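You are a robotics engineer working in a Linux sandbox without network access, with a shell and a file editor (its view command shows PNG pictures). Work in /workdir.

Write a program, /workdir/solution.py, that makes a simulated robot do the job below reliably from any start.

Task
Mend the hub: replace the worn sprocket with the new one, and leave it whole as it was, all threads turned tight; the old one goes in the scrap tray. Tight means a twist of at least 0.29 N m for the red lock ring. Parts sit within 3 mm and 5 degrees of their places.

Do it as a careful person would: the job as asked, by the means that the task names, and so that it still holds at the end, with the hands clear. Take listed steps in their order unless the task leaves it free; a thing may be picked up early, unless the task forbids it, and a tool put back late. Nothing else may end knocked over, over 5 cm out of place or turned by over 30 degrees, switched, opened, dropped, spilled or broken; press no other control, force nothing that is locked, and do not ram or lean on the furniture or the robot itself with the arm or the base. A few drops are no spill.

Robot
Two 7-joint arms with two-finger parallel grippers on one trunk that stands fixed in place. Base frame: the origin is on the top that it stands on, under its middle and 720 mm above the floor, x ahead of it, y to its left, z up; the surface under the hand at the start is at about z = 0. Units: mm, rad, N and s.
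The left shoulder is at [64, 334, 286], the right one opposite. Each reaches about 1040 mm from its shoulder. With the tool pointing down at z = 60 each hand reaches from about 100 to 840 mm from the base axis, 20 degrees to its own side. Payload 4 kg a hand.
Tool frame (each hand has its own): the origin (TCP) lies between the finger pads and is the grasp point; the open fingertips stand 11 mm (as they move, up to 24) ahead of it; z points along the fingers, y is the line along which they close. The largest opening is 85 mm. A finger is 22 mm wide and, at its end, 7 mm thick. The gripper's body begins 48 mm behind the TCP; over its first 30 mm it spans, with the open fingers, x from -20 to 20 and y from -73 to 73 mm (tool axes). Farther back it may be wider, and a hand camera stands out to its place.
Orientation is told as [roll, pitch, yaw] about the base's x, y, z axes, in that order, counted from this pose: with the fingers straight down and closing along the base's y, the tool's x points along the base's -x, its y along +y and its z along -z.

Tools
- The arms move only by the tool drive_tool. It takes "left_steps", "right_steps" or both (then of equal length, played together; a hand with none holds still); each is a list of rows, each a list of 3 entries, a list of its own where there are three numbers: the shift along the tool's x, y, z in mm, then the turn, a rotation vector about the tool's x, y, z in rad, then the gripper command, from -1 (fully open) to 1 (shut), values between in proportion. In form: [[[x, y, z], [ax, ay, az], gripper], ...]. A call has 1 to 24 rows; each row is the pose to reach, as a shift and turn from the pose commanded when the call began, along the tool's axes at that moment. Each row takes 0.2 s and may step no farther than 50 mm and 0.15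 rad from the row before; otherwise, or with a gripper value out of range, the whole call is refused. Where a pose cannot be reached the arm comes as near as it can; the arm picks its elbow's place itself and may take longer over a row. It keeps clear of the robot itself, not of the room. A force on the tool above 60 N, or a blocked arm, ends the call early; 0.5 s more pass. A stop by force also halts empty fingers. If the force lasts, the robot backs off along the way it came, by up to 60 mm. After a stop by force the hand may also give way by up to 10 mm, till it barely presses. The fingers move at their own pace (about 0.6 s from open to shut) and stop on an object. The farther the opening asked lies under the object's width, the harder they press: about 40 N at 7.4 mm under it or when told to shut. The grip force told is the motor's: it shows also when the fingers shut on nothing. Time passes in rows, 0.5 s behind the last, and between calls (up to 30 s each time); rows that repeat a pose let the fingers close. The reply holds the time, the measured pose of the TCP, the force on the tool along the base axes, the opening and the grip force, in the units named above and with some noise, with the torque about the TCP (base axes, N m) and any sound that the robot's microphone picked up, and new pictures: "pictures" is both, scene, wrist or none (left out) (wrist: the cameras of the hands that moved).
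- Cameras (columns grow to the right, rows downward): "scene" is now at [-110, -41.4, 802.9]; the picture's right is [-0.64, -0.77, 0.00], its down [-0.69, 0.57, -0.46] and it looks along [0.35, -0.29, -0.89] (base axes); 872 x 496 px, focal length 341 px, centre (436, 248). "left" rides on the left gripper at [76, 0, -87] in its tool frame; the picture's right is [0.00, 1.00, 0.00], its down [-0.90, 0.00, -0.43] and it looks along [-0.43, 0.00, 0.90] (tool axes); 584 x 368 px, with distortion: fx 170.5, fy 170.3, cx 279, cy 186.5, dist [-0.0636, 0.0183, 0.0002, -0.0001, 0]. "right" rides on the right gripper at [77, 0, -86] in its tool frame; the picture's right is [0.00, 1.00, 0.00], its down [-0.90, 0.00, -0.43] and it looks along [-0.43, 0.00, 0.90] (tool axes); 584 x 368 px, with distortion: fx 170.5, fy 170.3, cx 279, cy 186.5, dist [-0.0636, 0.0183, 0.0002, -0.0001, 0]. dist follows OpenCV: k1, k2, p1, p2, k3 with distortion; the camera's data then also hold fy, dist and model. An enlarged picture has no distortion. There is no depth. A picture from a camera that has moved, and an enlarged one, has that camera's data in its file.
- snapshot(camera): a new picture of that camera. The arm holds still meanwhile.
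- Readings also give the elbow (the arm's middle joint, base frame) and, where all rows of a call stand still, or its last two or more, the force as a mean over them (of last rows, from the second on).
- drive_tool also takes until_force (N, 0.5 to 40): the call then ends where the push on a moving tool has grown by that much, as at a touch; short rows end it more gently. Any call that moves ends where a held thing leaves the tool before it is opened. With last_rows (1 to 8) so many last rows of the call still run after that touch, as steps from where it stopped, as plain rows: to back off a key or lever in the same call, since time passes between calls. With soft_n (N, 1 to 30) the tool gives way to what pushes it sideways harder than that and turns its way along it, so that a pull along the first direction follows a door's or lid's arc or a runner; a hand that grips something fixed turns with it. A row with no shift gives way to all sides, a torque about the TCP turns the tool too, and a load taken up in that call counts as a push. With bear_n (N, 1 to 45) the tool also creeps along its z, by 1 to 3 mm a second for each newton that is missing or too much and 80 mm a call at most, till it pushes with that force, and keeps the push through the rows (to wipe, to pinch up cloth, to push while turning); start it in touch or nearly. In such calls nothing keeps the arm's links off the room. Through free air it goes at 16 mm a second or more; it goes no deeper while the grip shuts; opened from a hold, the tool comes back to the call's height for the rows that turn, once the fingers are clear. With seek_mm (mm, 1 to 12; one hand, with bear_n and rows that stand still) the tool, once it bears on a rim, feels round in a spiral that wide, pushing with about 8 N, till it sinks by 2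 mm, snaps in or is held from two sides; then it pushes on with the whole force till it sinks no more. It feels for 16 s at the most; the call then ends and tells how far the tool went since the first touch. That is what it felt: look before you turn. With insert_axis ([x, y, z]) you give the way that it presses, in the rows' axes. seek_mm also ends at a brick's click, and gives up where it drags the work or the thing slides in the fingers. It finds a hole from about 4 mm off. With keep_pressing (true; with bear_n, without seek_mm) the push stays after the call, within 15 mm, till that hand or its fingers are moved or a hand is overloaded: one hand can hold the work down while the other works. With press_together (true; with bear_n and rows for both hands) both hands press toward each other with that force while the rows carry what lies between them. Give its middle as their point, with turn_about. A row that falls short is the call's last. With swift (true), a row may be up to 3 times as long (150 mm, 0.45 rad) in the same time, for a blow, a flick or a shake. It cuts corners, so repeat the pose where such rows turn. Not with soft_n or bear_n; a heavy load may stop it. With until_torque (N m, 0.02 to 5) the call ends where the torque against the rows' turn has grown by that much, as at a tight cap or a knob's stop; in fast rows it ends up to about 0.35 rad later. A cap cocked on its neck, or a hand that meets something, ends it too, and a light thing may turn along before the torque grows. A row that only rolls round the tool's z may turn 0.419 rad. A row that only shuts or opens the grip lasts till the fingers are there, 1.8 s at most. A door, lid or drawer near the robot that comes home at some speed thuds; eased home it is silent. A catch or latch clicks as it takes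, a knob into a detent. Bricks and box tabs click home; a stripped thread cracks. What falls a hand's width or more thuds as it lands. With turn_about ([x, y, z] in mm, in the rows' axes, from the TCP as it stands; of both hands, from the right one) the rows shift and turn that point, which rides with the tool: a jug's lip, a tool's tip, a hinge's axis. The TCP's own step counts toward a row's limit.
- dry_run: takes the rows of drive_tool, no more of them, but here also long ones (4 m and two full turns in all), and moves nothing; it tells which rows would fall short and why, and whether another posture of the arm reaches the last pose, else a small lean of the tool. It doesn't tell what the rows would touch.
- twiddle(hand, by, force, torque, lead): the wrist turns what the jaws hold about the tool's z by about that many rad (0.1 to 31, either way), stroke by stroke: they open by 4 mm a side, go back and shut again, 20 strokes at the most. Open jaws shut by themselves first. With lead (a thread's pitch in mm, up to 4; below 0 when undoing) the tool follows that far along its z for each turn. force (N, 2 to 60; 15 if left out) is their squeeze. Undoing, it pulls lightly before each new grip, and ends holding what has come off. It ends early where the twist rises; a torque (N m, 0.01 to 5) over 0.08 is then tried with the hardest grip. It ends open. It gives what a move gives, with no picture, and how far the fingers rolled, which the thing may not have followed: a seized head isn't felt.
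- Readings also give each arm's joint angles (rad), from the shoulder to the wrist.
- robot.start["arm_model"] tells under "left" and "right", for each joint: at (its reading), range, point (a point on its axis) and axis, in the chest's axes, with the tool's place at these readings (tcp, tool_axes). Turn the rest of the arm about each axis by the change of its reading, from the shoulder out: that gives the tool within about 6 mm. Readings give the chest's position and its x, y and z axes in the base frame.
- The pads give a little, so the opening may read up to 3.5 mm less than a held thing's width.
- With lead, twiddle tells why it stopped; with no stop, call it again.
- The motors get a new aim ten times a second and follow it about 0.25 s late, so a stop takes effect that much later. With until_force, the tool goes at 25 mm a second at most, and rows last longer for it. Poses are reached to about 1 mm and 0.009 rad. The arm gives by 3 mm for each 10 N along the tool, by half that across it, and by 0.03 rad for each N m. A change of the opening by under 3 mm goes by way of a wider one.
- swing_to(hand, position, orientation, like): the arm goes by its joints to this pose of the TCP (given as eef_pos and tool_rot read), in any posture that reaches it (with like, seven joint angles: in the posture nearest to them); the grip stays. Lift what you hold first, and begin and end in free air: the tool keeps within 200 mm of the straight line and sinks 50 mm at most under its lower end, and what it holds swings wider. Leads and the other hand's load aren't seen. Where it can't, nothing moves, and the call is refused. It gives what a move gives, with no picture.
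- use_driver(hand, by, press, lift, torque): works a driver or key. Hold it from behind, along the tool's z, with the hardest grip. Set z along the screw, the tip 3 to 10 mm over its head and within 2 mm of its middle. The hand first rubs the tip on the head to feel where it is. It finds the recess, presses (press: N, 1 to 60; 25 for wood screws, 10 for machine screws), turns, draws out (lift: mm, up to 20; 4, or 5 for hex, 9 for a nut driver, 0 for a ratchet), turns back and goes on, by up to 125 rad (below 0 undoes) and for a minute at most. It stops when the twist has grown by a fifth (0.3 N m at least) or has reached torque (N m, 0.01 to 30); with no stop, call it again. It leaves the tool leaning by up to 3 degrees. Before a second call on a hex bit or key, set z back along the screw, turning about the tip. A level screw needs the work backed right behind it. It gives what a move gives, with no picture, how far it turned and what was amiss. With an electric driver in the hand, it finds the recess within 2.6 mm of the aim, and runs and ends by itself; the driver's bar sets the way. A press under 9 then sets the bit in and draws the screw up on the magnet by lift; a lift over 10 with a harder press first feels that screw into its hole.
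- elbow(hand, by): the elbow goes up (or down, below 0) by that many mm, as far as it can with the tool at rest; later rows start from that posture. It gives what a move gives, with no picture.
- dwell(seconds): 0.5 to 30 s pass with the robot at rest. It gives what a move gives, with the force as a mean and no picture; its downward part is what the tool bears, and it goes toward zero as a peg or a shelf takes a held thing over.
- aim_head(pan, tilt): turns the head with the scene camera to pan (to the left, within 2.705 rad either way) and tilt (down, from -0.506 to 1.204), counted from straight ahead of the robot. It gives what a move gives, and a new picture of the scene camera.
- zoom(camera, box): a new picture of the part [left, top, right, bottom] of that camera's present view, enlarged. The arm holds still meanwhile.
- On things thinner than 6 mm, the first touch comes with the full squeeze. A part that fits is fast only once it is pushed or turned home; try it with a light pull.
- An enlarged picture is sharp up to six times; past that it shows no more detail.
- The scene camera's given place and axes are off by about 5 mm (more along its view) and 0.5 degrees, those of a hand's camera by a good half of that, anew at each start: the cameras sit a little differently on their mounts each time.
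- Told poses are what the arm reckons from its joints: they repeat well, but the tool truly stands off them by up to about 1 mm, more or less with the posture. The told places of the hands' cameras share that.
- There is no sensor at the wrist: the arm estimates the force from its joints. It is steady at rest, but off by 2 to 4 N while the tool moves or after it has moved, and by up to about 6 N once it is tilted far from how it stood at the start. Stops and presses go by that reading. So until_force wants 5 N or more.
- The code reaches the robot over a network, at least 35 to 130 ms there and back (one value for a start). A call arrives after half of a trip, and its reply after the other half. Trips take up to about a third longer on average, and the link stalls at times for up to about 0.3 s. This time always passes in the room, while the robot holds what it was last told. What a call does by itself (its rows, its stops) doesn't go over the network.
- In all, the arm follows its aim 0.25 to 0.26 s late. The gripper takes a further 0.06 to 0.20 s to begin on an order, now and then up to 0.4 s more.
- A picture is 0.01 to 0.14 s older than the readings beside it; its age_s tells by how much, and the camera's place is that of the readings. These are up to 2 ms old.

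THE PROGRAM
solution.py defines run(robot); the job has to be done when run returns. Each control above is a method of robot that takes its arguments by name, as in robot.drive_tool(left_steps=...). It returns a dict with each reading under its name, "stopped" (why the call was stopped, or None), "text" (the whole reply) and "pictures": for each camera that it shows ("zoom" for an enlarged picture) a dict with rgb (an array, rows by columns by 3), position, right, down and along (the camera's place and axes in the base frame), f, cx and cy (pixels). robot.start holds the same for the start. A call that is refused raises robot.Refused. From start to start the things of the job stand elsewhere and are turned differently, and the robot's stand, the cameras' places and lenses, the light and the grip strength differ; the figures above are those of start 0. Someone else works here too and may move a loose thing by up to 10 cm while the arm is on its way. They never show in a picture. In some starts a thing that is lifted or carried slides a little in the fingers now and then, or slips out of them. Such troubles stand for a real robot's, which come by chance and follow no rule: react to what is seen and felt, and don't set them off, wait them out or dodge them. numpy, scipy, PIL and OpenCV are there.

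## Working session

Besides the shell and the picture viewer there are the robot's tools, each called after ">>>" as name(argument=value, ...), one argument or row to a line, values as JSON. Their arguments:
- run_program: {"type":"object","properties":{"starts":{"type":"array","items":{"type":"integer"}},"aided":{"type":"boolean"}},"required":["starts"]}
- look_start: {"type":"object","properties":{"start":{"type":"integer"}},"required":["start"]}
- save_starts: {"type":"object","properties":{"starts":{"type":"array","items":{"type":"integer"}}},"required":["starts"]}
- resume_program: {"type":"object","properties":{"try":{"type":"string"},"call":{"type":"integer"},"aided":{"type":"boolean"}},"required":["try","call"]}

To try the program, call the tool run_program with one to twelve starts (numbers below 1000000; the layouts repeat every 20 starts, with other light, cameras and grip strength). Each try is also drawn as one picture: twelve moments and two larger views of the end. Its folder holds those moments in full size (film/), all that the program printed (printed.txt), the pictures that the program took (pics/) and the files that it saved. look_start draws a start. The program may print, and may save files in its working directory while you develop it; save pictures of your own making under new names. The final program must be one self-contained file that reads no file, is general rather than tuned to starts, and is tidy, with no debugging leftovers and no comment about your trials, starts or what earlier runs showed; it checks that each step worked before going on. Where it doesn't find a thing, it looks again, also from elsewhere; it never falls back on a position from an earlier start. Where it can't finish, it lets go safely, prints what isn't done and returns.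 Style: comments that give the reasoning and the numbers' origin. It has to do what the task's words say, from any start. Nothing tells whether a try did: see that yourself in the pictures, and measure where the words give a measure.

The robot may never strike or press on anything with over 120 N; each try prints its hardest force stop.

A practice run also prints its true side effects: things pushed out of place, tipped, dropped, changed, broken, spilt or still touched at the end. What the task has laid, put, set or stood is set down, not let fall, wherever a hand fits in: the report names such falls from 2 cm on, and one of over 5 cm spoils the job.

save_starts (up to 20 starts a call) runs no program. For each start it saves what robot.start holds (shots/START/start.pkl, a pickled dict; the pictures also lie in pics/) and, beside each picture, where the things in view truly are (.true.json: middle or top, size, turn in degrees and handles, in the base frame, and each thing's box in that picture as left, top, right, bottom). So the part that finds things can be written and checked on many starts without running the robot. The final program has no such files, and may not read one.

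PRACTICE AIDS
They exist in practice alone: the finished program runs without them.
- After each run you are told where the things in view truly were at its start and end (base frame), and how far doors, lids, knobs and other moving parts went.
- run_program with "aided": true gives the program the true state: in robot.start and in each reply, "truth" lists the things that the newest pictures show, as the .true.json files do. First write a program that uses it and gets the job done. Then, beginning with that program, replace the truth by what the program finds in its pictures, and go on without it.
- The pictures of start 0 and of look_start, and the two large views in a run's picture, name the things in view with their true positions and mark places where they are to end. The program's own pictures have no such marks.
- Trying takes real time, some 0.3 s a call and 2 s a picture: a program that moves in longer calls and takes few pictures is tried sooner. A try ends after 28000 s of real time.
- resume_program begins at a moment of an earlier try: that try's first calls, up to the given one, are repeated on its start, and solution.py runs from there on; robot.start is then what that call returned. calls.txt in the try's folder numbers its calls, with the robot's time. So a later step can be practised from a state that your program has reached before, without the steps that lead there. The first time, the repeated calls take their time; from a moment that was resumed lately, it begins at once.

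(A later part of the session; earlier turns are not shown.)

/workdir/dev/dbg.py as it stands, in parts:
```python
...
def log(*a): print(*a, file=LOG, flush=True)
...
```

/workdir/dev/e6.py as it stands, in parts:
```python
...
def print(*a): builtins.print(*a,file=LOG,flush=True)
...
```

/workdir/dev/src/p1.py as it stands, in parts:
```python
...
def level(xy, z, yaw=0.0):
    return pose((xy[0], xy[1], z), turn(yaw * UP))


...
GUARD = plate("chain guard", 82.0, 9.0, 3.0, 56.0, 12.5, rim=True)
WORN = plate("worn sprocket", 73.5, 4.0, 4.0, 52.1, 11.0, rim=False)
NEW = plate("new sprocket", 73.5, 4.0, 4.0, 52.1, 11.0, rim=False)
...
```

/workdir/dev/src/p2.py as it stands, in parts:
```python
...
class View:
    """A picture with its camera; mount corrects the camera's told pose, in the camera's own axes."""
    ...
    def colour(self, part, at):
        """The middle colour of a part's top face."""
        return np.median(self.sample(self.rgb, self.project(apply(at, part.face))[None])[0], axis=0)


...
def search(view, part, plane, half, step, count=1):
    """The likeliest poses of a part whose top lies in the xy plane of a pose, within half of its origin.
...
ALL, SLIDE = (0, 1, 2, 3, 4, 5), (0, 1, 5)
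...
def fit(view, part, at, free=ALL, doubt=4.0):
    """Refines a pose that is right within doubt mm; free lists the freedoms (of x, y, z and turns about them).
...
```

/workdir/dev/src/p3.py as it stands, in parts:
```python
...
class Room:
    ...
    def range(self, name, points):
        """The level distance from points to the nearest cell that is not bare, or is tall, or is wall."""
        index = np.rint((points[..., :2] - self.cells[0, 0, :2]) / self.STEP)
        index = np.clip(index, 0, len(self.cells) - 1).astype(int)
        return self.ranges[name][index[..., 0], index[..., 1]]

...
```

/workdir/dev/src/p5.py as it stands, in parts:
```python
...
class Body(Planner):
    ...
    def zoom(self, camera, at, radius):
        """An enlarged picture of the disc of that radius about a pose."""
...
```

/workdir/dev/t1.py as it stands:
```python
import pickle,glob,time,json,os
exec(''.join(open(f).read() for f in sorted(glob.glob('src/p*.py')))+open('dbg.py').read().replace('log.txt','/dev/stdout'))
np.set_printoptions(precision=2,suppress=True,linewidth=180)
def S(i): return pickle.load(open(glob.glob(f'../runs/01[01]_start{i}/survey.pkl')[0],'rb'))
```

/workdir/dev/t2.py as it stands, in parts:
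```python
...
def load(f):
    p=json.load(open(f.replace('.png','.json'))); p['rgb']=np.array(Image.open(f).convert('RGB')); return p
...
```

```bash
cd /workdir; grep -v "^   #[0-9]* \(zoom\|snap\)" runs/012_start16/log.txt | awk '/STEP bring the chain guard to the bench/{p=1} p' | cut -c1-220
```

```text
STEP bring the chain guard to the bench
take chain guard left [583.2 113.7  84.9] yaw -59.5 tilt [ 14.5 -24.7] 0.0 1
travel 48.7 [583.19 113.74 260.  ] 2 [ 0.18  0.56  0.    1.77 -0.75  0.59  1.44]
   #78 135.9 drive 5 l [526.2, 285.0, 251.9] [0.002, 0.012, -1.347] F [1.0, 0.2, -0.2] Tz 0.02 w 65.9 0.1   
   #79 144.0 swing 0 l [583.0, 113.5, 260.2] [0.002, 0.525, 2.108] F [0.8, 2.7, -0.2] Tz -0.2 w 65.9 0.0 [ 0.19  0.42  0.01  1.62 -0.56  0.82  1.18]  
   #80 145.2 drive 3 l [583.3, 114.5, 159.8] [-0.004, 0.527, 2.094] F [0.0, 2.1, -0.6] Tz -0.1 w 65.9 0.1   
   #81 146.4 drive 2 l [583.2, 114.8, 159.6] [-0.004, 0.527, 2.096] F [-0.1, 1.9, -0.3] Tz -0.15 w 83.2 0.0   
measure left chain guard [598.9  88.5  71.1] yaw 0.4 tilt [0.5 0.1] share 0.83 ERR [-1.2 -1.5 -0.4] yaw 0.4 true tilt 0
   #83 147.6 drive 2 l [584.6, 113.1, 114.6] [0.006, 0.523, 2.1] F [-0.1, 2.0, 0.4] Tz -0.18 w 83.2 0.0   
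measure left chain guard [598.8  88.7  70.9] yaw 0.4 tilt [0.4 0.1] share 0.81 ERR [-1.2 -1.3 -0.6] yaw 0.4 true tilt 0
   #85 148.8 drive 2 l [583.9, 113.9, 92.5] [-0.002, 0.517, 2.107] F [-0.3, 1.0, 0.3] Tz 0.1 w 83.2 0.1   
   #86 149.6 drive 1 l [584.2, 113.1, 91.8] [-0.003, 0.527, 2.094] F [0.6, 2.6, -0.6] Tz -0.01 w 83.2 0.1   
   #87 150.5 drive 2 l [583.5, 113.5, 84.8] [0.004, 0.523, 2.107] F [0.6, 1.3, -0.4] Tz -0.09 w 83.2 0.2   
   #88 152.4 drive 2 l [584.7, 113.0, 86.6] [0.0, 0.524, 2.105] F [2.1, 0.5, 0.6] Tz -0.04 w 72.0 22.3   
width chain guard 72.0
way bench [865.1 224.5   9. ] yaw 20.0 tilt [0. 0.] 0.9139994995810611
   #90 154.7 drive 8 l [583.7, 113.5, 121.4] [0.005, 0.522, 2.108] F [1.2, 1.7, -1.2] Tz -0.35 w 72.0 21.8   
load chain guard [597.8  89.4 105.5] yaw 0.6 tilt [ 1. -0.] share 0.80 slid [ 0.21  0.26 -0.23  0.08  0.77  0.24] ERR [-1.3 -0.6  0. ] yaw 0.6 true tilt 1
   #92 160.2 drive 23 l [844.1, 241.8, 65.0] [-0.021, 0.534, 2.431] F [0.9, 2.7, -1.0] Tz -0.18 w 72.0 22.5 [ 0.03  1.12  0.13  0.91 -0.64  0.78  1.09]  
load chain guard [865.8 224.   49.8] yaw 19.9 tilt [-0.3 -0.3] share 0.83 slid [0.09 0.09 0.35 0.04 0.01 0.05] ERR [-0.2 -1.  -0.7] yaw -0.1 true tilt 1
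   #94 161.0 drive 1 l [843.8, 242.7, 54.1] [-0.007, 0.532, 2.438] F [0.2, 2.7, -1.3] Tz -0.2 w 72.0 22.9   
   #95 161.8 drive 1 l [843.7, 242.5, 54.1] [-0.007, 0.531, 2.438] F [0.3, 2.8, -2.0] Tz -0.23 w 72.0 22.1   
   #96 165.2 drive 14 l [843.7, 241.7, 24.9] [-0.019, 0.536, 2.433] F [0.3, 2.0, 3.3] Tz -0.11 w 72.0 22.0 [ 0.03  1.17  0.12  0.92 -0.69  0.72  1.15]  
down [865.4 223.9   9.8] yaw 20.0 tilt [-0.4 -0.1] over goal 0.8
   #97 166.8 drive 2 l [843.5, 242.0, 24.7] [-0.016, 0.536, 2.435] F [0.6, 2.0, 0.2] Tz -0.12 w 83.2 0.0   
   #98 168.0 drive 3 l [843.2, 241.8, 36.6] [-0.016, 0.536, 2.433] F [-0.4, 2.4, -0.9] Tz -0.15 w 83.2 0.2   
   #99 169.0 drive 2 l [843.2, 241.2, 81.9] [-0.016, 0.536, 2.435] F [1.7, 3.0, -1.7] Tz -0.39 w 83.2 0.0   
measure left chain guard [864.9 223.4   8.4] yaw 20.0 tilt [0.5 0.3] share 0.82 ERR [-0.2 -1.6 -1.1] yaw -0.0 true tilt 0
STEP bring the worn sprocket to the tray
take worn sprocket left [585.1  65.4  76.9] yaw 60.5 tilt [14.1 24.9] 0.0 1
travel 48.7 [585.08  65.38 260.  ] 2 [ 0.73  0.85  0.    1.16  0.53  1.29 -1.98]
   #101 170.8 drive 5 l [842.5, 241.3, 257.3] [-0.017, 0.534, 2.435] F [0.7, 2.2, -0.7] Tz -0.13 w 83.2 0.1   
   #102 179.3 swing 0 l [585.3, 65.4, 259.7] [0.0, 0.52, -2.091] F [0.9, 0.4, 0.3] Tz -0.08 w 83.2 0.1 [ 0.74  0.77  0.03  1.    0.49  1.5  -1.83]  
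   #103 180.5 drive 3 l [585.2, 65.3, 160.6] [0.0, 0.529, -2.08] F [0.0, 1.6, 1.7] Tz -0.07 w 83.2 0.0   
   #104 181.4 drive 2 l [584.9, 65.4, 160.1] [-0.002, 0.527, -2.082] F [0.0, 1.0, 1.7] Tz -0.03 w 79.2 0.0   
measure left worn sprocket [598.9  89.7  61.5] yaw 0.6 tilt [-0.2  0.5] share 0.90 ERR [-1.1 -0.3 -0.5] yaw 0.6 true tilt 0
   #106 182.6 drive 2 l [585.7, 65.6, 106.5] [-0.002, 0.529, -2.082] F [1.4, 2.8, 0.4] Tz -0.02 w 79.2 0.0   
measure left worn sprocket [598.8  90.1  61.3] yaw 0.5 tilt [-0.1  0.5] share 0.82 ERR [-1.2  0.1 -0.7] yaw 0.5 true tilt 0
   #108 183.7 drive 2 l [585.0, 66.1, 84.1] [0.0, 0.522, -2.089] F [0.1, 0.7, 2.5] Tz -0.07 w 79.2 0.1   
   #109 184.9 drive 3 l [585.3, 66.5, 77.1] [0.0, 0.52, -2.087] F [0.8, 1.5, 3.2] Tz -0.06 w 79.2 0.0   
   #110 186.6 drive 2 l [586.3, 66.7, 78.6] [0.0, 0.523, -2.084] F [3.1, 0.4, 3.9] Tz -0.11 w 68.0 22.7   
width worn sprocket 68.0
way tray [361.5  60.3   8. ] yaw 0.0 tilt [0. 0.] 0.0014450533492936567
   #112 189.1 drive 8 l [585.8, 64.6, 120.0] [0.012, 0.518, -2.08] F [0.2, 1.3, 0.2] Tz -0.12 w 0.0 2.4  stopped in row 8 (left hand): the held thing left the tool; the commanded pose is now the  
TROUBLE stopped in row 8 (left hand): the held thing left the tool; the commanded pose is now the measured one
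   #113 190.7 drive 2 l [585.8, 64.6, 120.4] [0.012, 0.518, -2.08] F [0.9, 0.7, -0.1] Tz -0.01 w 79.6 0.1   
   #114 192.8 drive 4 l [585.8, 64.9, 160.4] [0.012, 0.518, -2.08] F [0.9, 0.9, 0.2] Tz -0.01 w 79.6 0.0   
measure left worn sprocket [597.   86.3  92.6] yaw 1.4 tilt [-0.5 -3. ] share 0.22 ERR [-3.  -3.6 30.6] yaw 1.4 true tilt 0
measure left worn sprocket [600.   90.7  34.1] yaw 22.7 tilt [-4.2  4.8] share 0.22 ERR [  0.2   0.5 -27.9] yaw 22.7 true tilt 0
measure left worn sprocket [624.2  59.9  99.4] yaw 11.0 tilt [-11.   -8.8] share 0.19 ERR [ 24.6 -29.8  37.5] yaw 11.0 true tilt 0
measure left worn sprocket [539.5  97.3  24.1] yaw 54.4 tilt [-12.6   3. ] share 0.15 ERR [-60.1   7.2 -37.8] yaw -5.6 true tilt 0
measure left worn sprocket [540.7 162.8 113.6] yaw 21.1 tilt [-4.7  9.6] share 0.13 ERR [-59.2  72.4  51.6] yaw 21.1 true tilt 0
measure left worn sprocket [707.8 -18.1   9.2] yaw 59.6 tilt [-2.2  3.1] share 0.21 ERR [ 107.9 -108.2  -52.8] yaw -0.4 true tilt 0
measure left worn sprocket [707.7  17.9 101.6] yaw 13.4 tilt [1.  1.5] share 0.16 ERR [107.6 -72.2  39.6] yaw 13.4 true tilt 0
travel 49.2 [290.84 209.15 480.44] 2 [ 0.39 -0.1  -0.07  1.4  -0.01  1.85  2.67]
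   #123 208.2 swing 0 l [290.4, 209.2, 480.3] [0.005, 0.004, 0.004] F [1.3, 0.5, 0.2] Tz -0.03 w 79.6 0.1 [ 0.4  -0.1  -0.07  1.39 -0.    1.85  2.67]  
   #124 209.1 drive 1 l [291.6, 209.3, 480.4] [-0.005, 0.003, -0.005] F [-0.1, 0.3, 0.0] Tz -0.11 w 79.6 0.0   
measure scene worn sprocket [815.6 -35.6   4. ] yaw 43.8 tilt [0. 0.] share 0.00 ERR [ 215.6 -125.6  -58. ] yaw -16.2 true tilt 0
measure scene worn sprocket [749.4 -33.5  62. ] yaw 44.4 tilt [0. 0.] share 0.00 ERR [ 149.4 -123.5    0. ] yaw -15.6 true tilt 0
measure scene worn sprocket [864.5 219.3   4. ] yaw 19.1 tilt [0. 0.] share 0.47 ERR [264.5 129.3 -58. ] yaw 19.1 true tilt 0
take worn sprocket left [838.7 210.3  18.9] yaw 19.1 tilt [27.1  9.4] 0.0 1
travel 49.2 [838.67 210.33 160.  ] 2 [ 0.26  1.    0.    0.86  0.37  0.88 -0.78]
   #129 220.8 swing 0 l [839.1, 210.6, 159.8] [-0.002, 0.522, -2.812] F [-0.1, 1.7, 0.9] Tz -0.12 w 79.6 0.1 [ 0.27  1.    0.03  0.85  0.34  0.88 -0.75]  
   #130 221.8 drive 1 l [838.2, 209.8, 160.3] [0.002, 0.527, -2.803] F [-0.3, 2.3, 0.1] Tz -0.16 w 79.6 0.2   
   #131 222.8 drive 2 l [838.1, 209.9, 160.0] [0.002, 0.527, -2.803] F [0.4, 1.5, 0.3] Tz -0.08 w 79.6 0.0   
measure left worn sprocket [864.3 223.4  22.8] yaw 19.9 tilt [-3.8  3.6] share 0.42 ERR [264.4 133.3 -39.2] yaw 19.9 true tilt 0
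   #133 224.3 drive 4 l [838.0, 214.8, 66.9] [0.092, 0.564, -2.744] F [-0.7, 1.7, 0.5] Tz -0.18 w 79.6 0.0   
measure left worn sprocket [853.3 213.2  14.1] yaw 19.7 tilt [-8.1  4.1] share 0.26 ERR [253.6 123.  -47.9] yaw 19.7 true tilt 0
measure left worn sprocket [912.5 231.1  15.8] yaw 19.4 tilt [0.7 0.4] share 0.51 ERR [312.4 141.1 -46.2] yaw 19.4 true tilt 0
TROUBLE the worn sprocket has been moved
   #137 225.8 drive 2 l [837.6, 214.9, 66.6] [0.093, 0.562, -2.746] F [-0.8, 2.0, -0.2] Tz -0.19 w 79.6 0.1   
   #138 230.1 drive 10 l [837.9, 214.8, 159.9] [0.094, 0.564, -2.745] F [0.2, 1.6, -0.8] Tz -0.16 w 79.6 0.0 [ 0.24  0.94  0.01  1.    0.37  0.72 -0.83]  
measure left worn sprocket [911.4 230.4  22.1] yaw 19.2 tilt [0.  6.4] share 0.46 ERR [311.4 140.1 -39.9] yaw 19.2 true tilt 0
take worn sprocket left [885.6 223.   37.9] yaw 22.6 tilt [27.   3.9] -1.0 1
travel 49.2 [885.56 223.01 160.  ] 2 [-0.02  1.23 -1.    0.56  1.21  1.18 -0.87]
   #140 233.5 swing 0 l [885.4, 223.0, 159.8] [0.12, 0.484, -2.747] F [0.0, 1.3, -0.1] Tz -0.17 w 79.6 0.1 [ 0.    1.23 -0.92  0.55  1.13  1.14 -0.86]  
   #141 234.3 drive 1 l [885.5, 223.2, 159.7] [0.118, 0.485, -2.747] F [-0.2, 1.3, -0.1] Tz -0.18 w 79.6 0.0   
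   #142 235.3 drive 2 l [885.5, 223.2, 159.7] [0.118, 0.485, -2.747] F [-0.1, 1.2, 0.1] Tz -0.18 w 79.6 0.1   
measure left worn sprocket [914.6 230.5  22.4] yaw 20.2 tilt [-3.8  2.9] share 0.43 ERR [314.7 140.3 -39.6] yaw 20.2 true tilt 0
   #144 236.9 drive 4 l [887.1, 221.5, 66.4] [0.086, 0.564, -2.745] F [0.8, 2.0, 0.3] Tz -0.21 w 79.6 0.0   
measure left worn sprocket [914.2 231.   14.8] yaw 20.1 tilt [-6.9  2.6] share 0.50 ERR [314.4 140.9 -47.2] yaw 20.1 true tilt 0
   #146 238.3 drive 3 l [887.6, 222.5, 33.9] [0.103, 0.621, -2.74] F [0.4, 1.8, 0.7] Tz -0.08 w 79.6 0.0   
   #147 239.0 drive 1 l [886.4, 222.7, 33.8] [0.101, 0.62, -2.742] F [0.6, 1.4, 0.8] Tz -0.06 w 79.6 0.0   
   #148 239.9 drive 1 l [887.7, 221.4, 34.1] [0.103, 0.62, -2.74] F [-0.2, 2.4, 0.6] Tz -0.21 w 79.6 0.0   
   #149 241.1 drive 3 l [886.4, 222.8, 26.5] [0.103, 0.62, -2.74] F [0.2, 1.9, 0.6] Tz -0.21 w 79.6 0.2   
   #150 243.3 drive 2 l [887.3, 223.7, 33.0] [0.108, 0.63, -2.733] F [-0.6, 3.1, 6.2] Tz -0.1 w 0.0 13.1   
width worn sprocket 0.0
TROUBLE the fingers missed the worn sprocket
   #151 245.4 drive 2 l [887.0, 224.1, 33.0] [0.11, 0.628, -2.733] F [1.1, 2.3, -0.5] Tz -0.21 w 79.2 0.0   
   #152 251.0 drive 13 l [886.8, 221.6, 154.1] [0.105, 0.621, -2.736] F [-0.1, 3.1, -1.0] Tz -0.3 w 79.2 0.0 [-0.01  1.16 -0.8   0.79  1.24  0.97 -1.1 ]  
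measure left worn sprocket [923.2 213.8  22.4] yaw 21.0 tilt [-6.5  1. ] share 0.41 ERR [323.5 123.8 -39.6] yaw 21.0 true tilt 0
take worn sprocket left [900.5 231.4  34.5] yaw -41.4 tilt [ 27.7 -19. ] 0.0 1
travel 48.7 [900.48 231.36 260.  ] 2 [-0.01  1.13  0.    0.61 -0.44  0.91  0.89]
   #154 253.2 drive 3 l [887.4, 223.2, 266.3] [0.103, 0.62, -2.736] F [-0.6, 2.3, 1.0] Tz -0.36 w 79.2 0.1   
   #155 259.4 swing 0 l [901.0, 231.3, 260.0] [-0.064, 0.621, 2.424] F [-0.9, 1.6, -0.6] Tz -0.17 w 79.2 0.1 [-0.01  1.13 -0.02  0.29 -0.35  1.21  0.74]  
   #156 260.8 drive 3 l [900.4, 232.3, 160.6] [-0.078, 0.625, 2.417] F [0.5, 2.6, 0.5] Tz -0.21 w 79.2 0.0   
   #157 261.7 drive 2 l [900.5, 232.1, 160.5] [-0.078, 0.625, 2.416] F [0.9, 2.5, 0.0] Tz -0.19 w 79.2 0.1   
measure left worn sprocket [923.8 212.3  24.1] yaw 20.4 tilt [-4.7  0.7] share 0.43 ERR [323.9 122.3 -37.9] yaw 20.4 true tilt 0
   #159 263.2 drive 4 l [902.2, 229.2, 66.8] [-0.052, 0.595, 2.421] F [-0.5, 2.5, 0.1] Tz -0.25 w 79.2 0.0   
measure left worn sprocket [924.9 212.8  14.5] yaw 20.8 tilt [-7.9  2.3] share 0.53 ERR [325.2 122.7 -47.5] yaw 20.8 true tilt 0
   #161 264.6 drive 3 l [901.5, 231.5, 33.9] [-0.073, 0.651, 2.409] F [0.5, 2.7, 0.2] Tz -0.26 w 79.2 0.1   
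   #162 265.3 drive 1 l [901.8, 230.8, 31.2] [-0.072, 0.662, 2.408] F [0.3, 2.6, -0.4] Tz -0.3 w 79.2 0.1   
   #163 266.1 drive 1 l [901.6, 229.9, 33.3] [-0.072, 0.651, 2.416] F [0.2, 3.0, -1.4] Tz -0.29 w 79.2 0.1   
   #164 267.3 drive 3 l [902.7, 231.5, 24.9] [-0.072, 0.651, 2.418] F [0.6, 2.2, 0.3] Tz -0.2 w 79.2 0.1   
   #165 269.4 drive 2 l [904.6, 231.3, 32.9] [-0.079, 0.663, 2.407] F [-0.7, 3.1, 6.9] Tz -0.31 w 0.0 18.5   
width worn sprocket 0.0
TROUBLE the fingers missed the worn sprocket
   #166 271.7 drive 2 l [904.5, 231.0, 32.8] [-0.08, 0.665, 2.407] F [0.1, 2.5, -0.6] Tz -0.22 w 79.6 0.2   
   #167 277.4 drive 13 l [903.6, 231.5, 152.3] [-0.073, 0.658, 2.411] F [-0.6, 3.2, -1.7] Tz -0.25 w 79.6 0.0 [-0.05  1.14 -0.12  0.65 -0.36  0.84  0.91]  
measure left worn sprocket [942.2 228.7  20.7] yaw 20.8 tilt [-5.4  1.1] share 0.45 ERR [342.4 138.7 -41.3] yaw 20.8 true tilt 0
TROUBLE no hand can bring the worn sprocket to the tray
   #169 278.6 drive 2 l [903.6, 231.4, 151.8] [-0.073, 0.658, 2.411] F [-0.5, 3.4, -1.7] Tz -0.23 w 79.6 0.0   
   #170 279.9 drive 2 l [903.3, 231.8, 172.5] [-0.075, 0.658, 2.411] F [0.2, 2.2, -0.9] Tz -0.17 w 79.6 0.1   
measure left worn sprocket [942.3 228.2  21.6] yaw 20.7 tilt [-6.1  2.2] share 0.44 ERR [342.5 138.2 -40.4] yaw 20.7 true tilt 0
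TROUBLE no hand can bring the worn sprocket to the tray
   #172 281.1 drive 2 l [903.5, 231.6, 171.9] [-0.073, 0.658, 2.411] F [0.7, 2.1, -0.9] Tz -0.13 w 79.6 0.0   
   #173 282.7 drive 2 l [904.0, 231.9, 192.9] [-0.075, 0.658, 2.411] F [0.1, 3.2, -1.0] Tz -0.22 w 79.6 0.1   
measure left worn sprocket [941.9 228.4  24.2] yaw 20.5 tilt [-5.4  2.4] share 0.39 ERR [342.1 138.3 -37.8] yaw 20.5 true tilt 0
TROUBLE no hand can bring the worn sprocket to the tray
   #175 284.0 drive 2 l [903.9, 231.9, 192.4] [-0.073, 0.658, 2.411] F [0.5, 2.9, -1.3] Tz -0.32 w 79.6 0.0   
   #176 285.4 drive 2 l [903.9, 232.1, 212.3] [-0.073, 0.658, 2.411] F [-0.2, 2.1, -1.2] Tz -0.14 w 79.6 0.0   
travel 49.2 [290.84 209.15 480.44] 2 [ 0.39 -0.1  -0.07  1.4  -0.01  1.85  2.67]
   #177 291.4 swing 0 l [291.1, 208.9, 480.7] [-0.005, 0.0, 0.002] F [0.9, 1.0, 0.1] Tz -0.06 w 79.6 0.1 [ 0.3  -0.1  -0.14  1.39 -0.02  1.84  2.69]  
   #178 292.2 drive 1 l [290.7, 209.3, 479.8] [0.005, 0.007, -0.007] F [1.1, -0.3, 0.4] Tz 0.08 w 79.6 0.1   
```

```bash
cd /workdir/dev; cat > t12.py <<'EOF'
from t2 import *
import re
# colours of plates in all zooms of run 012
for st in (25,16,21):
    L=open(f'../runs/012_start{st}/log.txt').read().split('\n'); fs=sorted(glob.glob(f'../runs/012_start{st}/pics/*zoom.png'))
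    k=-1
    for l in L:
        if re.match(r'   #\d+ zoom',l): k+=1
        m=re.match(r'(measure|load) (\w+ )?(worn sprocket|new sprocket|chain guard) \[([^\]]*)\] yaw (\S+) .*share (\S+).*ERR \[([^\]]*)\]',l)
        if m and np.abs(np.fromstring(m[7],sep=' ')).max()<14:
            part={'w':WORN,'n':NEW,'c':GUARD}[m[3][0]]; v=View(load(fs[k])); p=np.fromstring(m[4],sep=' ')
            at,q=fit(v,part,level(p,p[2],math.radians(float(m[5]))),ALL if m[2]!='scene ' else SLIDE,6); c=v.colour(part,at)
            print(st,os.path.basename(fs[k]),m[2],m[3],m[6],'%.2f'%q,c.round(),'%.2f'%((c[0]-c[2])/(c[0]+c[2])),'%.2f'%((c[1]-c[2])/(c[1]+c[2])))
EOF
python3 t12.py 2>&1 | grep -v guard; python3 t12.py 2>&1 | grep guard | awk 'NR%4==0'; ls ../runs/012_start25/pics | tail -50 | grep png | tr '\n' ' '
```

```text
25 034_zoom.png scene  new sprocket 0.76 0.76 [144. 115.  31.] 0.64 0.57
25 173_zoom.png right  worn sprocket 0.00 0.00 [63. 59. 51.] 0.10 0.07
16 005_zoom.png scene  new sprocket 0.95 0.95 [133.  96.  25.] 0.69 0.59
16 127_zoom.png left  worn sprocket 0.90 0.90 [112.  97.  75.] 0.20 0.13
16 129_zoom.png left  worn sprocket 0.82 0.82 [107.  93.  72.] 0.20 0.13
21 005_zoom.png scene  new sprocket 0.79 0.79 [152. 108.  29.] 0.68 0.57
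21 127_zoom.png left  worn sprocket 0.93 0.92 [109.  93.  69.] 0.23 0.15
21 129_zoom.png left  worn sprocket 0.79 0.79 [120. 102.  76.] 0.22 0.15
21 138_zoom.png None worn sprocket 0.80 0.80 [108.  92.  69.] 0.22 0.14
21 140_zoom.png None worn sprocket 0.72 0.69 [125. 107.  80.] 0.22 0.14
21 150_zoom.png left  worn sprocket 0.92 0.88 [123. 104.  77.] 0.23 0.15
21 157_zoom.png left  new sprocket 1.00 1.00 [125.  91.  22.] 0.70 0.61
21 159_zoom.png left  new sprocket 0.89 0.89 [135.  98.  24.] 0.70 0.60
21 1607_zoom.png None new sprocket 0.69 0.00 [82. 79. 71.] 0.07 0.05
21 1614_zoom.png None new sprocket 0.81 0.16 [52. 44. 38.] 0.16 0.07
21 1698_zoom.png left  new sprocket 0.87 0.23 [66. 59. 53.] 0.11 0.06
25 018_zoom.png scene  chain guard 0.31 0.31 [44. 43. 39.] 0.05 0.04
25 039_zoom.png left  chain guard 0.71 0.71 [63. 47. 43.] 0.19 0.05
25 145_zoom.png right  chain guard 0.76 0.75 [64. 62. 55.] 0.08 0.06
25 170_zoom.png right  chain guard 0.79 0.79 [61. 58. 51.] 0.09 0.06
16 100_zoom.png left  chain guard 0.83 0.84 [52. 50. 46.] 0.06 0.04
16 120_zoom.png left  chain guard 0.82 0.82 [47. 45. 42.] 0.06 0.04
21 098_zoom.png left  chain guard 0.81 0.81 [53. 50. 44.] 0.09 0.06
21 121_zoom.png left  chain guard 0.83 0.83 [40. 38. 32.] 0.11 0.07
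21 185_zoom.png None chain guard 0.83 0.00 [123. 128. 118.] 0.02 0.04
21 857_zoom.png left  chain guard 0.66 0.42 [72. 58. 49.] 0.18 0.08
192_scene.png 193_zoom.png 194_zoom.png 195_zoom.png 196_zoom.png 197_scene.png 198_zoom.png 199_zoom.png 200_zoom.png 201_zoom.png 202_scene.png 203_zoom.png 204_zoom.png 205_zoom.png 206_zoom.png 207_scene.png 208_zoom.png 209_zoom.png 210_zoom.png 211_zoom.png 212_scene.png 213_zoom.png 214_zoom.png 215_zoom.png 216_zoom.png 
```

```bash
cd /workdir/dev; cat > t13.py <<'EOF'
from t2 import *
LEVEL=(0,1,2,5)
for i in range(20,40):
    s=S(i); T={t['name']:t for t in s['start']['truth'] if 'centre' in t}; o=[]
    for name,part,z,rival in (('black chain guard',GUARD,71,WORN),('new sprocket',NEW,23,GUARD)):
        if name not in s['zoom']: continue
        v=View(s['zoom'][name]); g=search(v,part,level(T[name]['centre'],z),30,2.0)[0]
        for free in (SLIDE,LEVEL,ALL):
            a,q=fit(v,part,g,free); o.append('%.2f'%q+('(%d)'%(a[2,3]-z) if free!=SLIDE else ''))
        o.append('rival %.2f'%fit(v,rival,g,ALL)[1])
        o.append('junk %.2f |'%max(fit(v,part,g@level((dx,dy),0,.3),ALL)[1] for dx,dy in((30,10),(-15,35),(0,-40))))
    print(i,*o)
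EOF
python3 t13.py
```

```text
20 0.62 0.73(-4) 0.72(-3) rival 0.43 junk 0.15 | 0.79 0.82(-3) 0.83(-2) rival 0.24 junk 0.14 |
21 0.49 0.74(9) 0.75(8) rival 0.42 junk 0.18 | 0.86 0.93(10) 0.94(9) rival 0.40 junk 0.23 |
22 0.40 0.73(8) 0.72(8) rival 0.37 junk 0.13 | 0.52 0.89(10) 0.67(10) rival 0.41 junk 0.17 |
23 0.25 0.71(15) 0.71(13) rival 0.32 junk 0.10 | 0.43 0.91(17) 0.91(14) rival 0.42 junk 0.15 |
24 0.74 0.74(1) 0.75(0) rival 0.40 junk 0.11 | 0.93 0.94(3) 0.94(1) rival 0.47 junk 0.14 |
25 0.32 0.74(12) 0.74(10) rival 0.31 junk 0.14 | 0.61 0.96(14) 0.95(11) rival 0.34 junk 0.16 |
26 0.75 0.75(0) 0.75(0) rival 0.48 junk 0.17 | 0.94 0.94(-3) 0.94(-1) rival 0.44 junk 0.24 |
27 0.74 0.75(2) 0.74(3) rival 0.39 junk 0.11 | 0.95 0.95(0) 0.95(2) rival 0.40 junk 0.19 |
28 0.55 0.74(5) 0.73(5) rival 0.45 junk 0.18 | 0.81 0.83(4) 0.77(6) rival 0.29 junk 0.18 |
29 0.72 0.76(3) 0.76(4) rival 0.34 junk 0.15 | 0.86 0.86(1) 0.86(3) rival 0.38 junk 0.20 |
30 0.46 0.76(-8) 0.77(-10) rival 0.45 junk 0.19 | 0.90 0.95(-7) 0.96(-10) rival 0.40 junk 0.21 |
31 0.52 0.75(-6) 0.75(-7) rival 0.37 junk 0.14 | 0.88 0.92(-7) 0.92(-7) rival 0.36 junk 0.21 |
32 0.53 0.74(5) 0.74(4) rival 0.41 junk 0.12 | 0.75 0.74(5) 0.81(4) rival 0.35 junk 0.12 |
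33 0.75 0.74(1) 0.75(0) rival 0.34 junk 0.12 | 0.94 0.95(4) 0.94(0) rival 0.38 junk 0.18 |
34 0.57 0.72(-4) 0.72(-5) rival 0.42 junk 0.14 | 0.85 0.87(-5) 0.88(-4) rival 0.46 junk 0.17 |
35 0.71 0.72(-2) 0.72(-1) rival 0.36 junk 0.11 | 0.90 0.90(-1) 0.91(0) rival 0.44 junk 0.15 |
36 0.52 0.72(8) 0.73(6) rival 0.43 junk 0.17 | 0.93 0.94(10) 0.93(7) rival 0.42 junk 0.20 |
37 0.68 0.71(3) 0.72(1) rival 0.45 junk 0.25 | 0.78 0.78(4) 0.79(1) rival 0.41 junk 0.21 |
38 0.42 0.73(6) 0.73(6) rival 0.36 junk 0.11 | 0.83 0.87(5) 0.69(6) rival 0.34 junk 0.13 |
39 0.44 0.73(-6) 0.72(-5) rival 0.43 junk 0.11 | 0.86 0.92(-5) 0.92(-4) rival 0.31 junk 0.13 |
```

```bash
cd /workdir/dev; ls -la . src; cat build.sh; cat dbg.py; wc -l src/*
```

```text
.:
total 152
drwxr-xr-x 3 agent agent 4096 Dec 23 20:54 .
drwxr-xr-x 7 agent agent 4096 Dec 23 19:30 ..
-rwxr-xr-x 1 agent agent  244 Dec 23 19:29 build.sh
-rw-r--r-- 1 agent agent 1568 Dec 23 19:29 dbg.py
-rw-r--r-- 1 agent agent  905 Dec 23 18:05 e1.py
-rw-r--r-- 1 agent agent 1230 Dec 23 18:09 e2.py
-rw-r--r-- 1 agent agent  913 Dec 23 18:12 e3.py
-rw-r--r-- 1 agent agent  925 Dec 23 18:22 e4.py
-rw-r--r-- 1 agent agent  769 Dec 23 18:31 e5.py
-rw-r--r-- 1 agent agent 5639 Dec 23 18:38 e6.py
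-rw-r--r-- 1 agent agent  771 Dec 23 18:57 e7.py
-rw-r--r-- 1 agent agent  185 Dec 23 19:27 g.py
-rw-r--r-- 1 agent agent  384 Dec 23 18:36 k0.py
-rw-r--r-- 1 agent agent 4392 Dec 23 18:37 k1.py
-rw-r--r-- 1 agent agent 1144 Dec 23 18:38 kin.py
-rw-r--r-- 1 agent agent 4683 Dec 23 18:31 lib.py
-rwxr-xr-x 1 agent agent   64 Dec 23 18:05 mk.sh
-rw-r--r-- 1 agent agent  522 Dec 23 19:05 mounts.pkl
drwxr-xr-x 2 agent agent 4096 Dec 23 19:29 src
-rw-r--r-- 1 agent agent  311 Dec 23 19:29 t1.py
-rw-r--r-- 1 agent agent  400 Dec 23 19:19 t10.py
-rw-r--r-- 1 agent agent 1039 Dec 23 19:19 t11.py
-rw-r--r-- 1 agent agent  874 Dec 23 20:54 t12.py
-rw-r--r-- 1 agent agent  687 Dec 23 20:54 t13.py
-rw-r--r-- 1 agent agent 1914 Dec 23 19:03 t2.py
-rw-r--r-- 1 agent agent 3465 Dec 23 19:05 t3.py
-rw-r--r-- 1 agent agent 3580 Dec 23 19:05 t3f.py
-rw-r--r-- 1 agent agent  789 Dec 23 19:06 t4.py
-rw-r--r-- 1 agent agent  642 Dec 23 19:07 t5.py
-rw-r--r-- 1 agent agent  731 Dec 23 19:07 t6.py
-rw-r--r-- 1 agent agent 1594 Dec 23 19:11 t7.py
-rw-r--r-- 1 agent agent  380 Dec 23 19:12 t8.py
-rw-r--r-- 1 agent agent 1908 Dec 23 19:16 t9.py
-rw-r--r-- 1 agent agent  539 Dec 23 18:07 u.py
-rw-r--r-- 1 agent agent  443 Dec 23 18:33 view.py

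src:
total 88
drwxr-xr-x 2 agent agent  4096 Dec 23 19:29 .
drwxr-xr-x 3 agent agent  4096 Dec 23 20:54 ..
-rw-r--r-- 1 agent agent  6002 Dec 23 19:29 p1.py
-rw-r--r-- 1 agent agent  9420 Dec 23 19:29 p2.py
-rw-r--r-- 1 agent agent  8214 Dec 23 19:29 p3.py
-rw-r--r-- 1 agent agent 10157 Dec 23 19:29 p4.py
-rw-r--r-- 1 agent agent 12783 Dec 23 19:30 p5.py
-rw-r--r-- 1 agent agent 17553 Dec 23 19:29 p6.py
#!/bin/bash
cd /workdir/dev
if [ "$1" = final ]; then cat src/p[1-9].py | grep -v '#DBG' > ../solution.py; else cat src/p[1-9].py dbg.py "$@" > ../solution.py; fi
python3 -m py_compile ../solution.py && wc ../solution.py; rm -rf ../__pycache__


LOG = open('log.txt', 'w')
np.set_printoptions(precision=2, suppress=True, linewidth=200)
def log(*a): print(*a, file=LOG, flush=True)
def show(at): return '%s yaw %.1f tilt %s' % (at[:3, 3].round(1), math.degrees(yaw_of(at)), np.degrees(at[:2, 2]).round(1))
def trace(self, control, arguments, reply):
    self.count = getattr(self, 'count', 0) + 1
    h, s = self.hand or 'left', self.state
    if control in ('drive_tool', 'swing_to'):
        log('   #%d %.1f' % (self.count, s['time']), control[:5], len(arguments.get(h + '_steps', [])), h[0], s[h + '_eef_pos'], s[h + '_tool_rot'], 'F', s[h + '_force'],
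            'Tz', s[h + '_wrist_torque'][2], 'w', s[h + '_gripper_width'], s[h + '_gripper_force'], np.round(s[h + '_joint angles'], 2) if control == 'swing_to' or len(arguments.get(h + '_steps', [])) > 8 else '',
            (reply.get('stopped') or '')[:90], [x for x in reply['text'].split('\n') if 'sound' in x or 'micro' in x or 'hear' in x] or '')
    elif control == 'dry_run' and 'short' in reply['text']: log('   #%d dry' % self.count, reply['text'][:200])
    elif control in ('zoom', 'snapshot', 'aim_head'): log('   #%d' % self.count, control, arguments.get('camera'))
def truth(self, part, found):
    for t in self.state.get('truth') or []:
        if part.name in t['name'] and 'centre' in t:
            return 'ERR %s yaw %.1f true tilt %s' % ((apply(found, np.array([0, 0, -part.height / 2])) - t['centre']).round(1), math.degrees(wrap(yaw_of(found) - math.radians(t['yaw']), part.period)) if part.period else 0, t['tilt'])
    return ''
  156 src/p1.py
  178 src/p2.py
  151 src/p3.py
  171 src/p4.py
  233 src/p5.py
  348 src/p6.py
 1237 total
```

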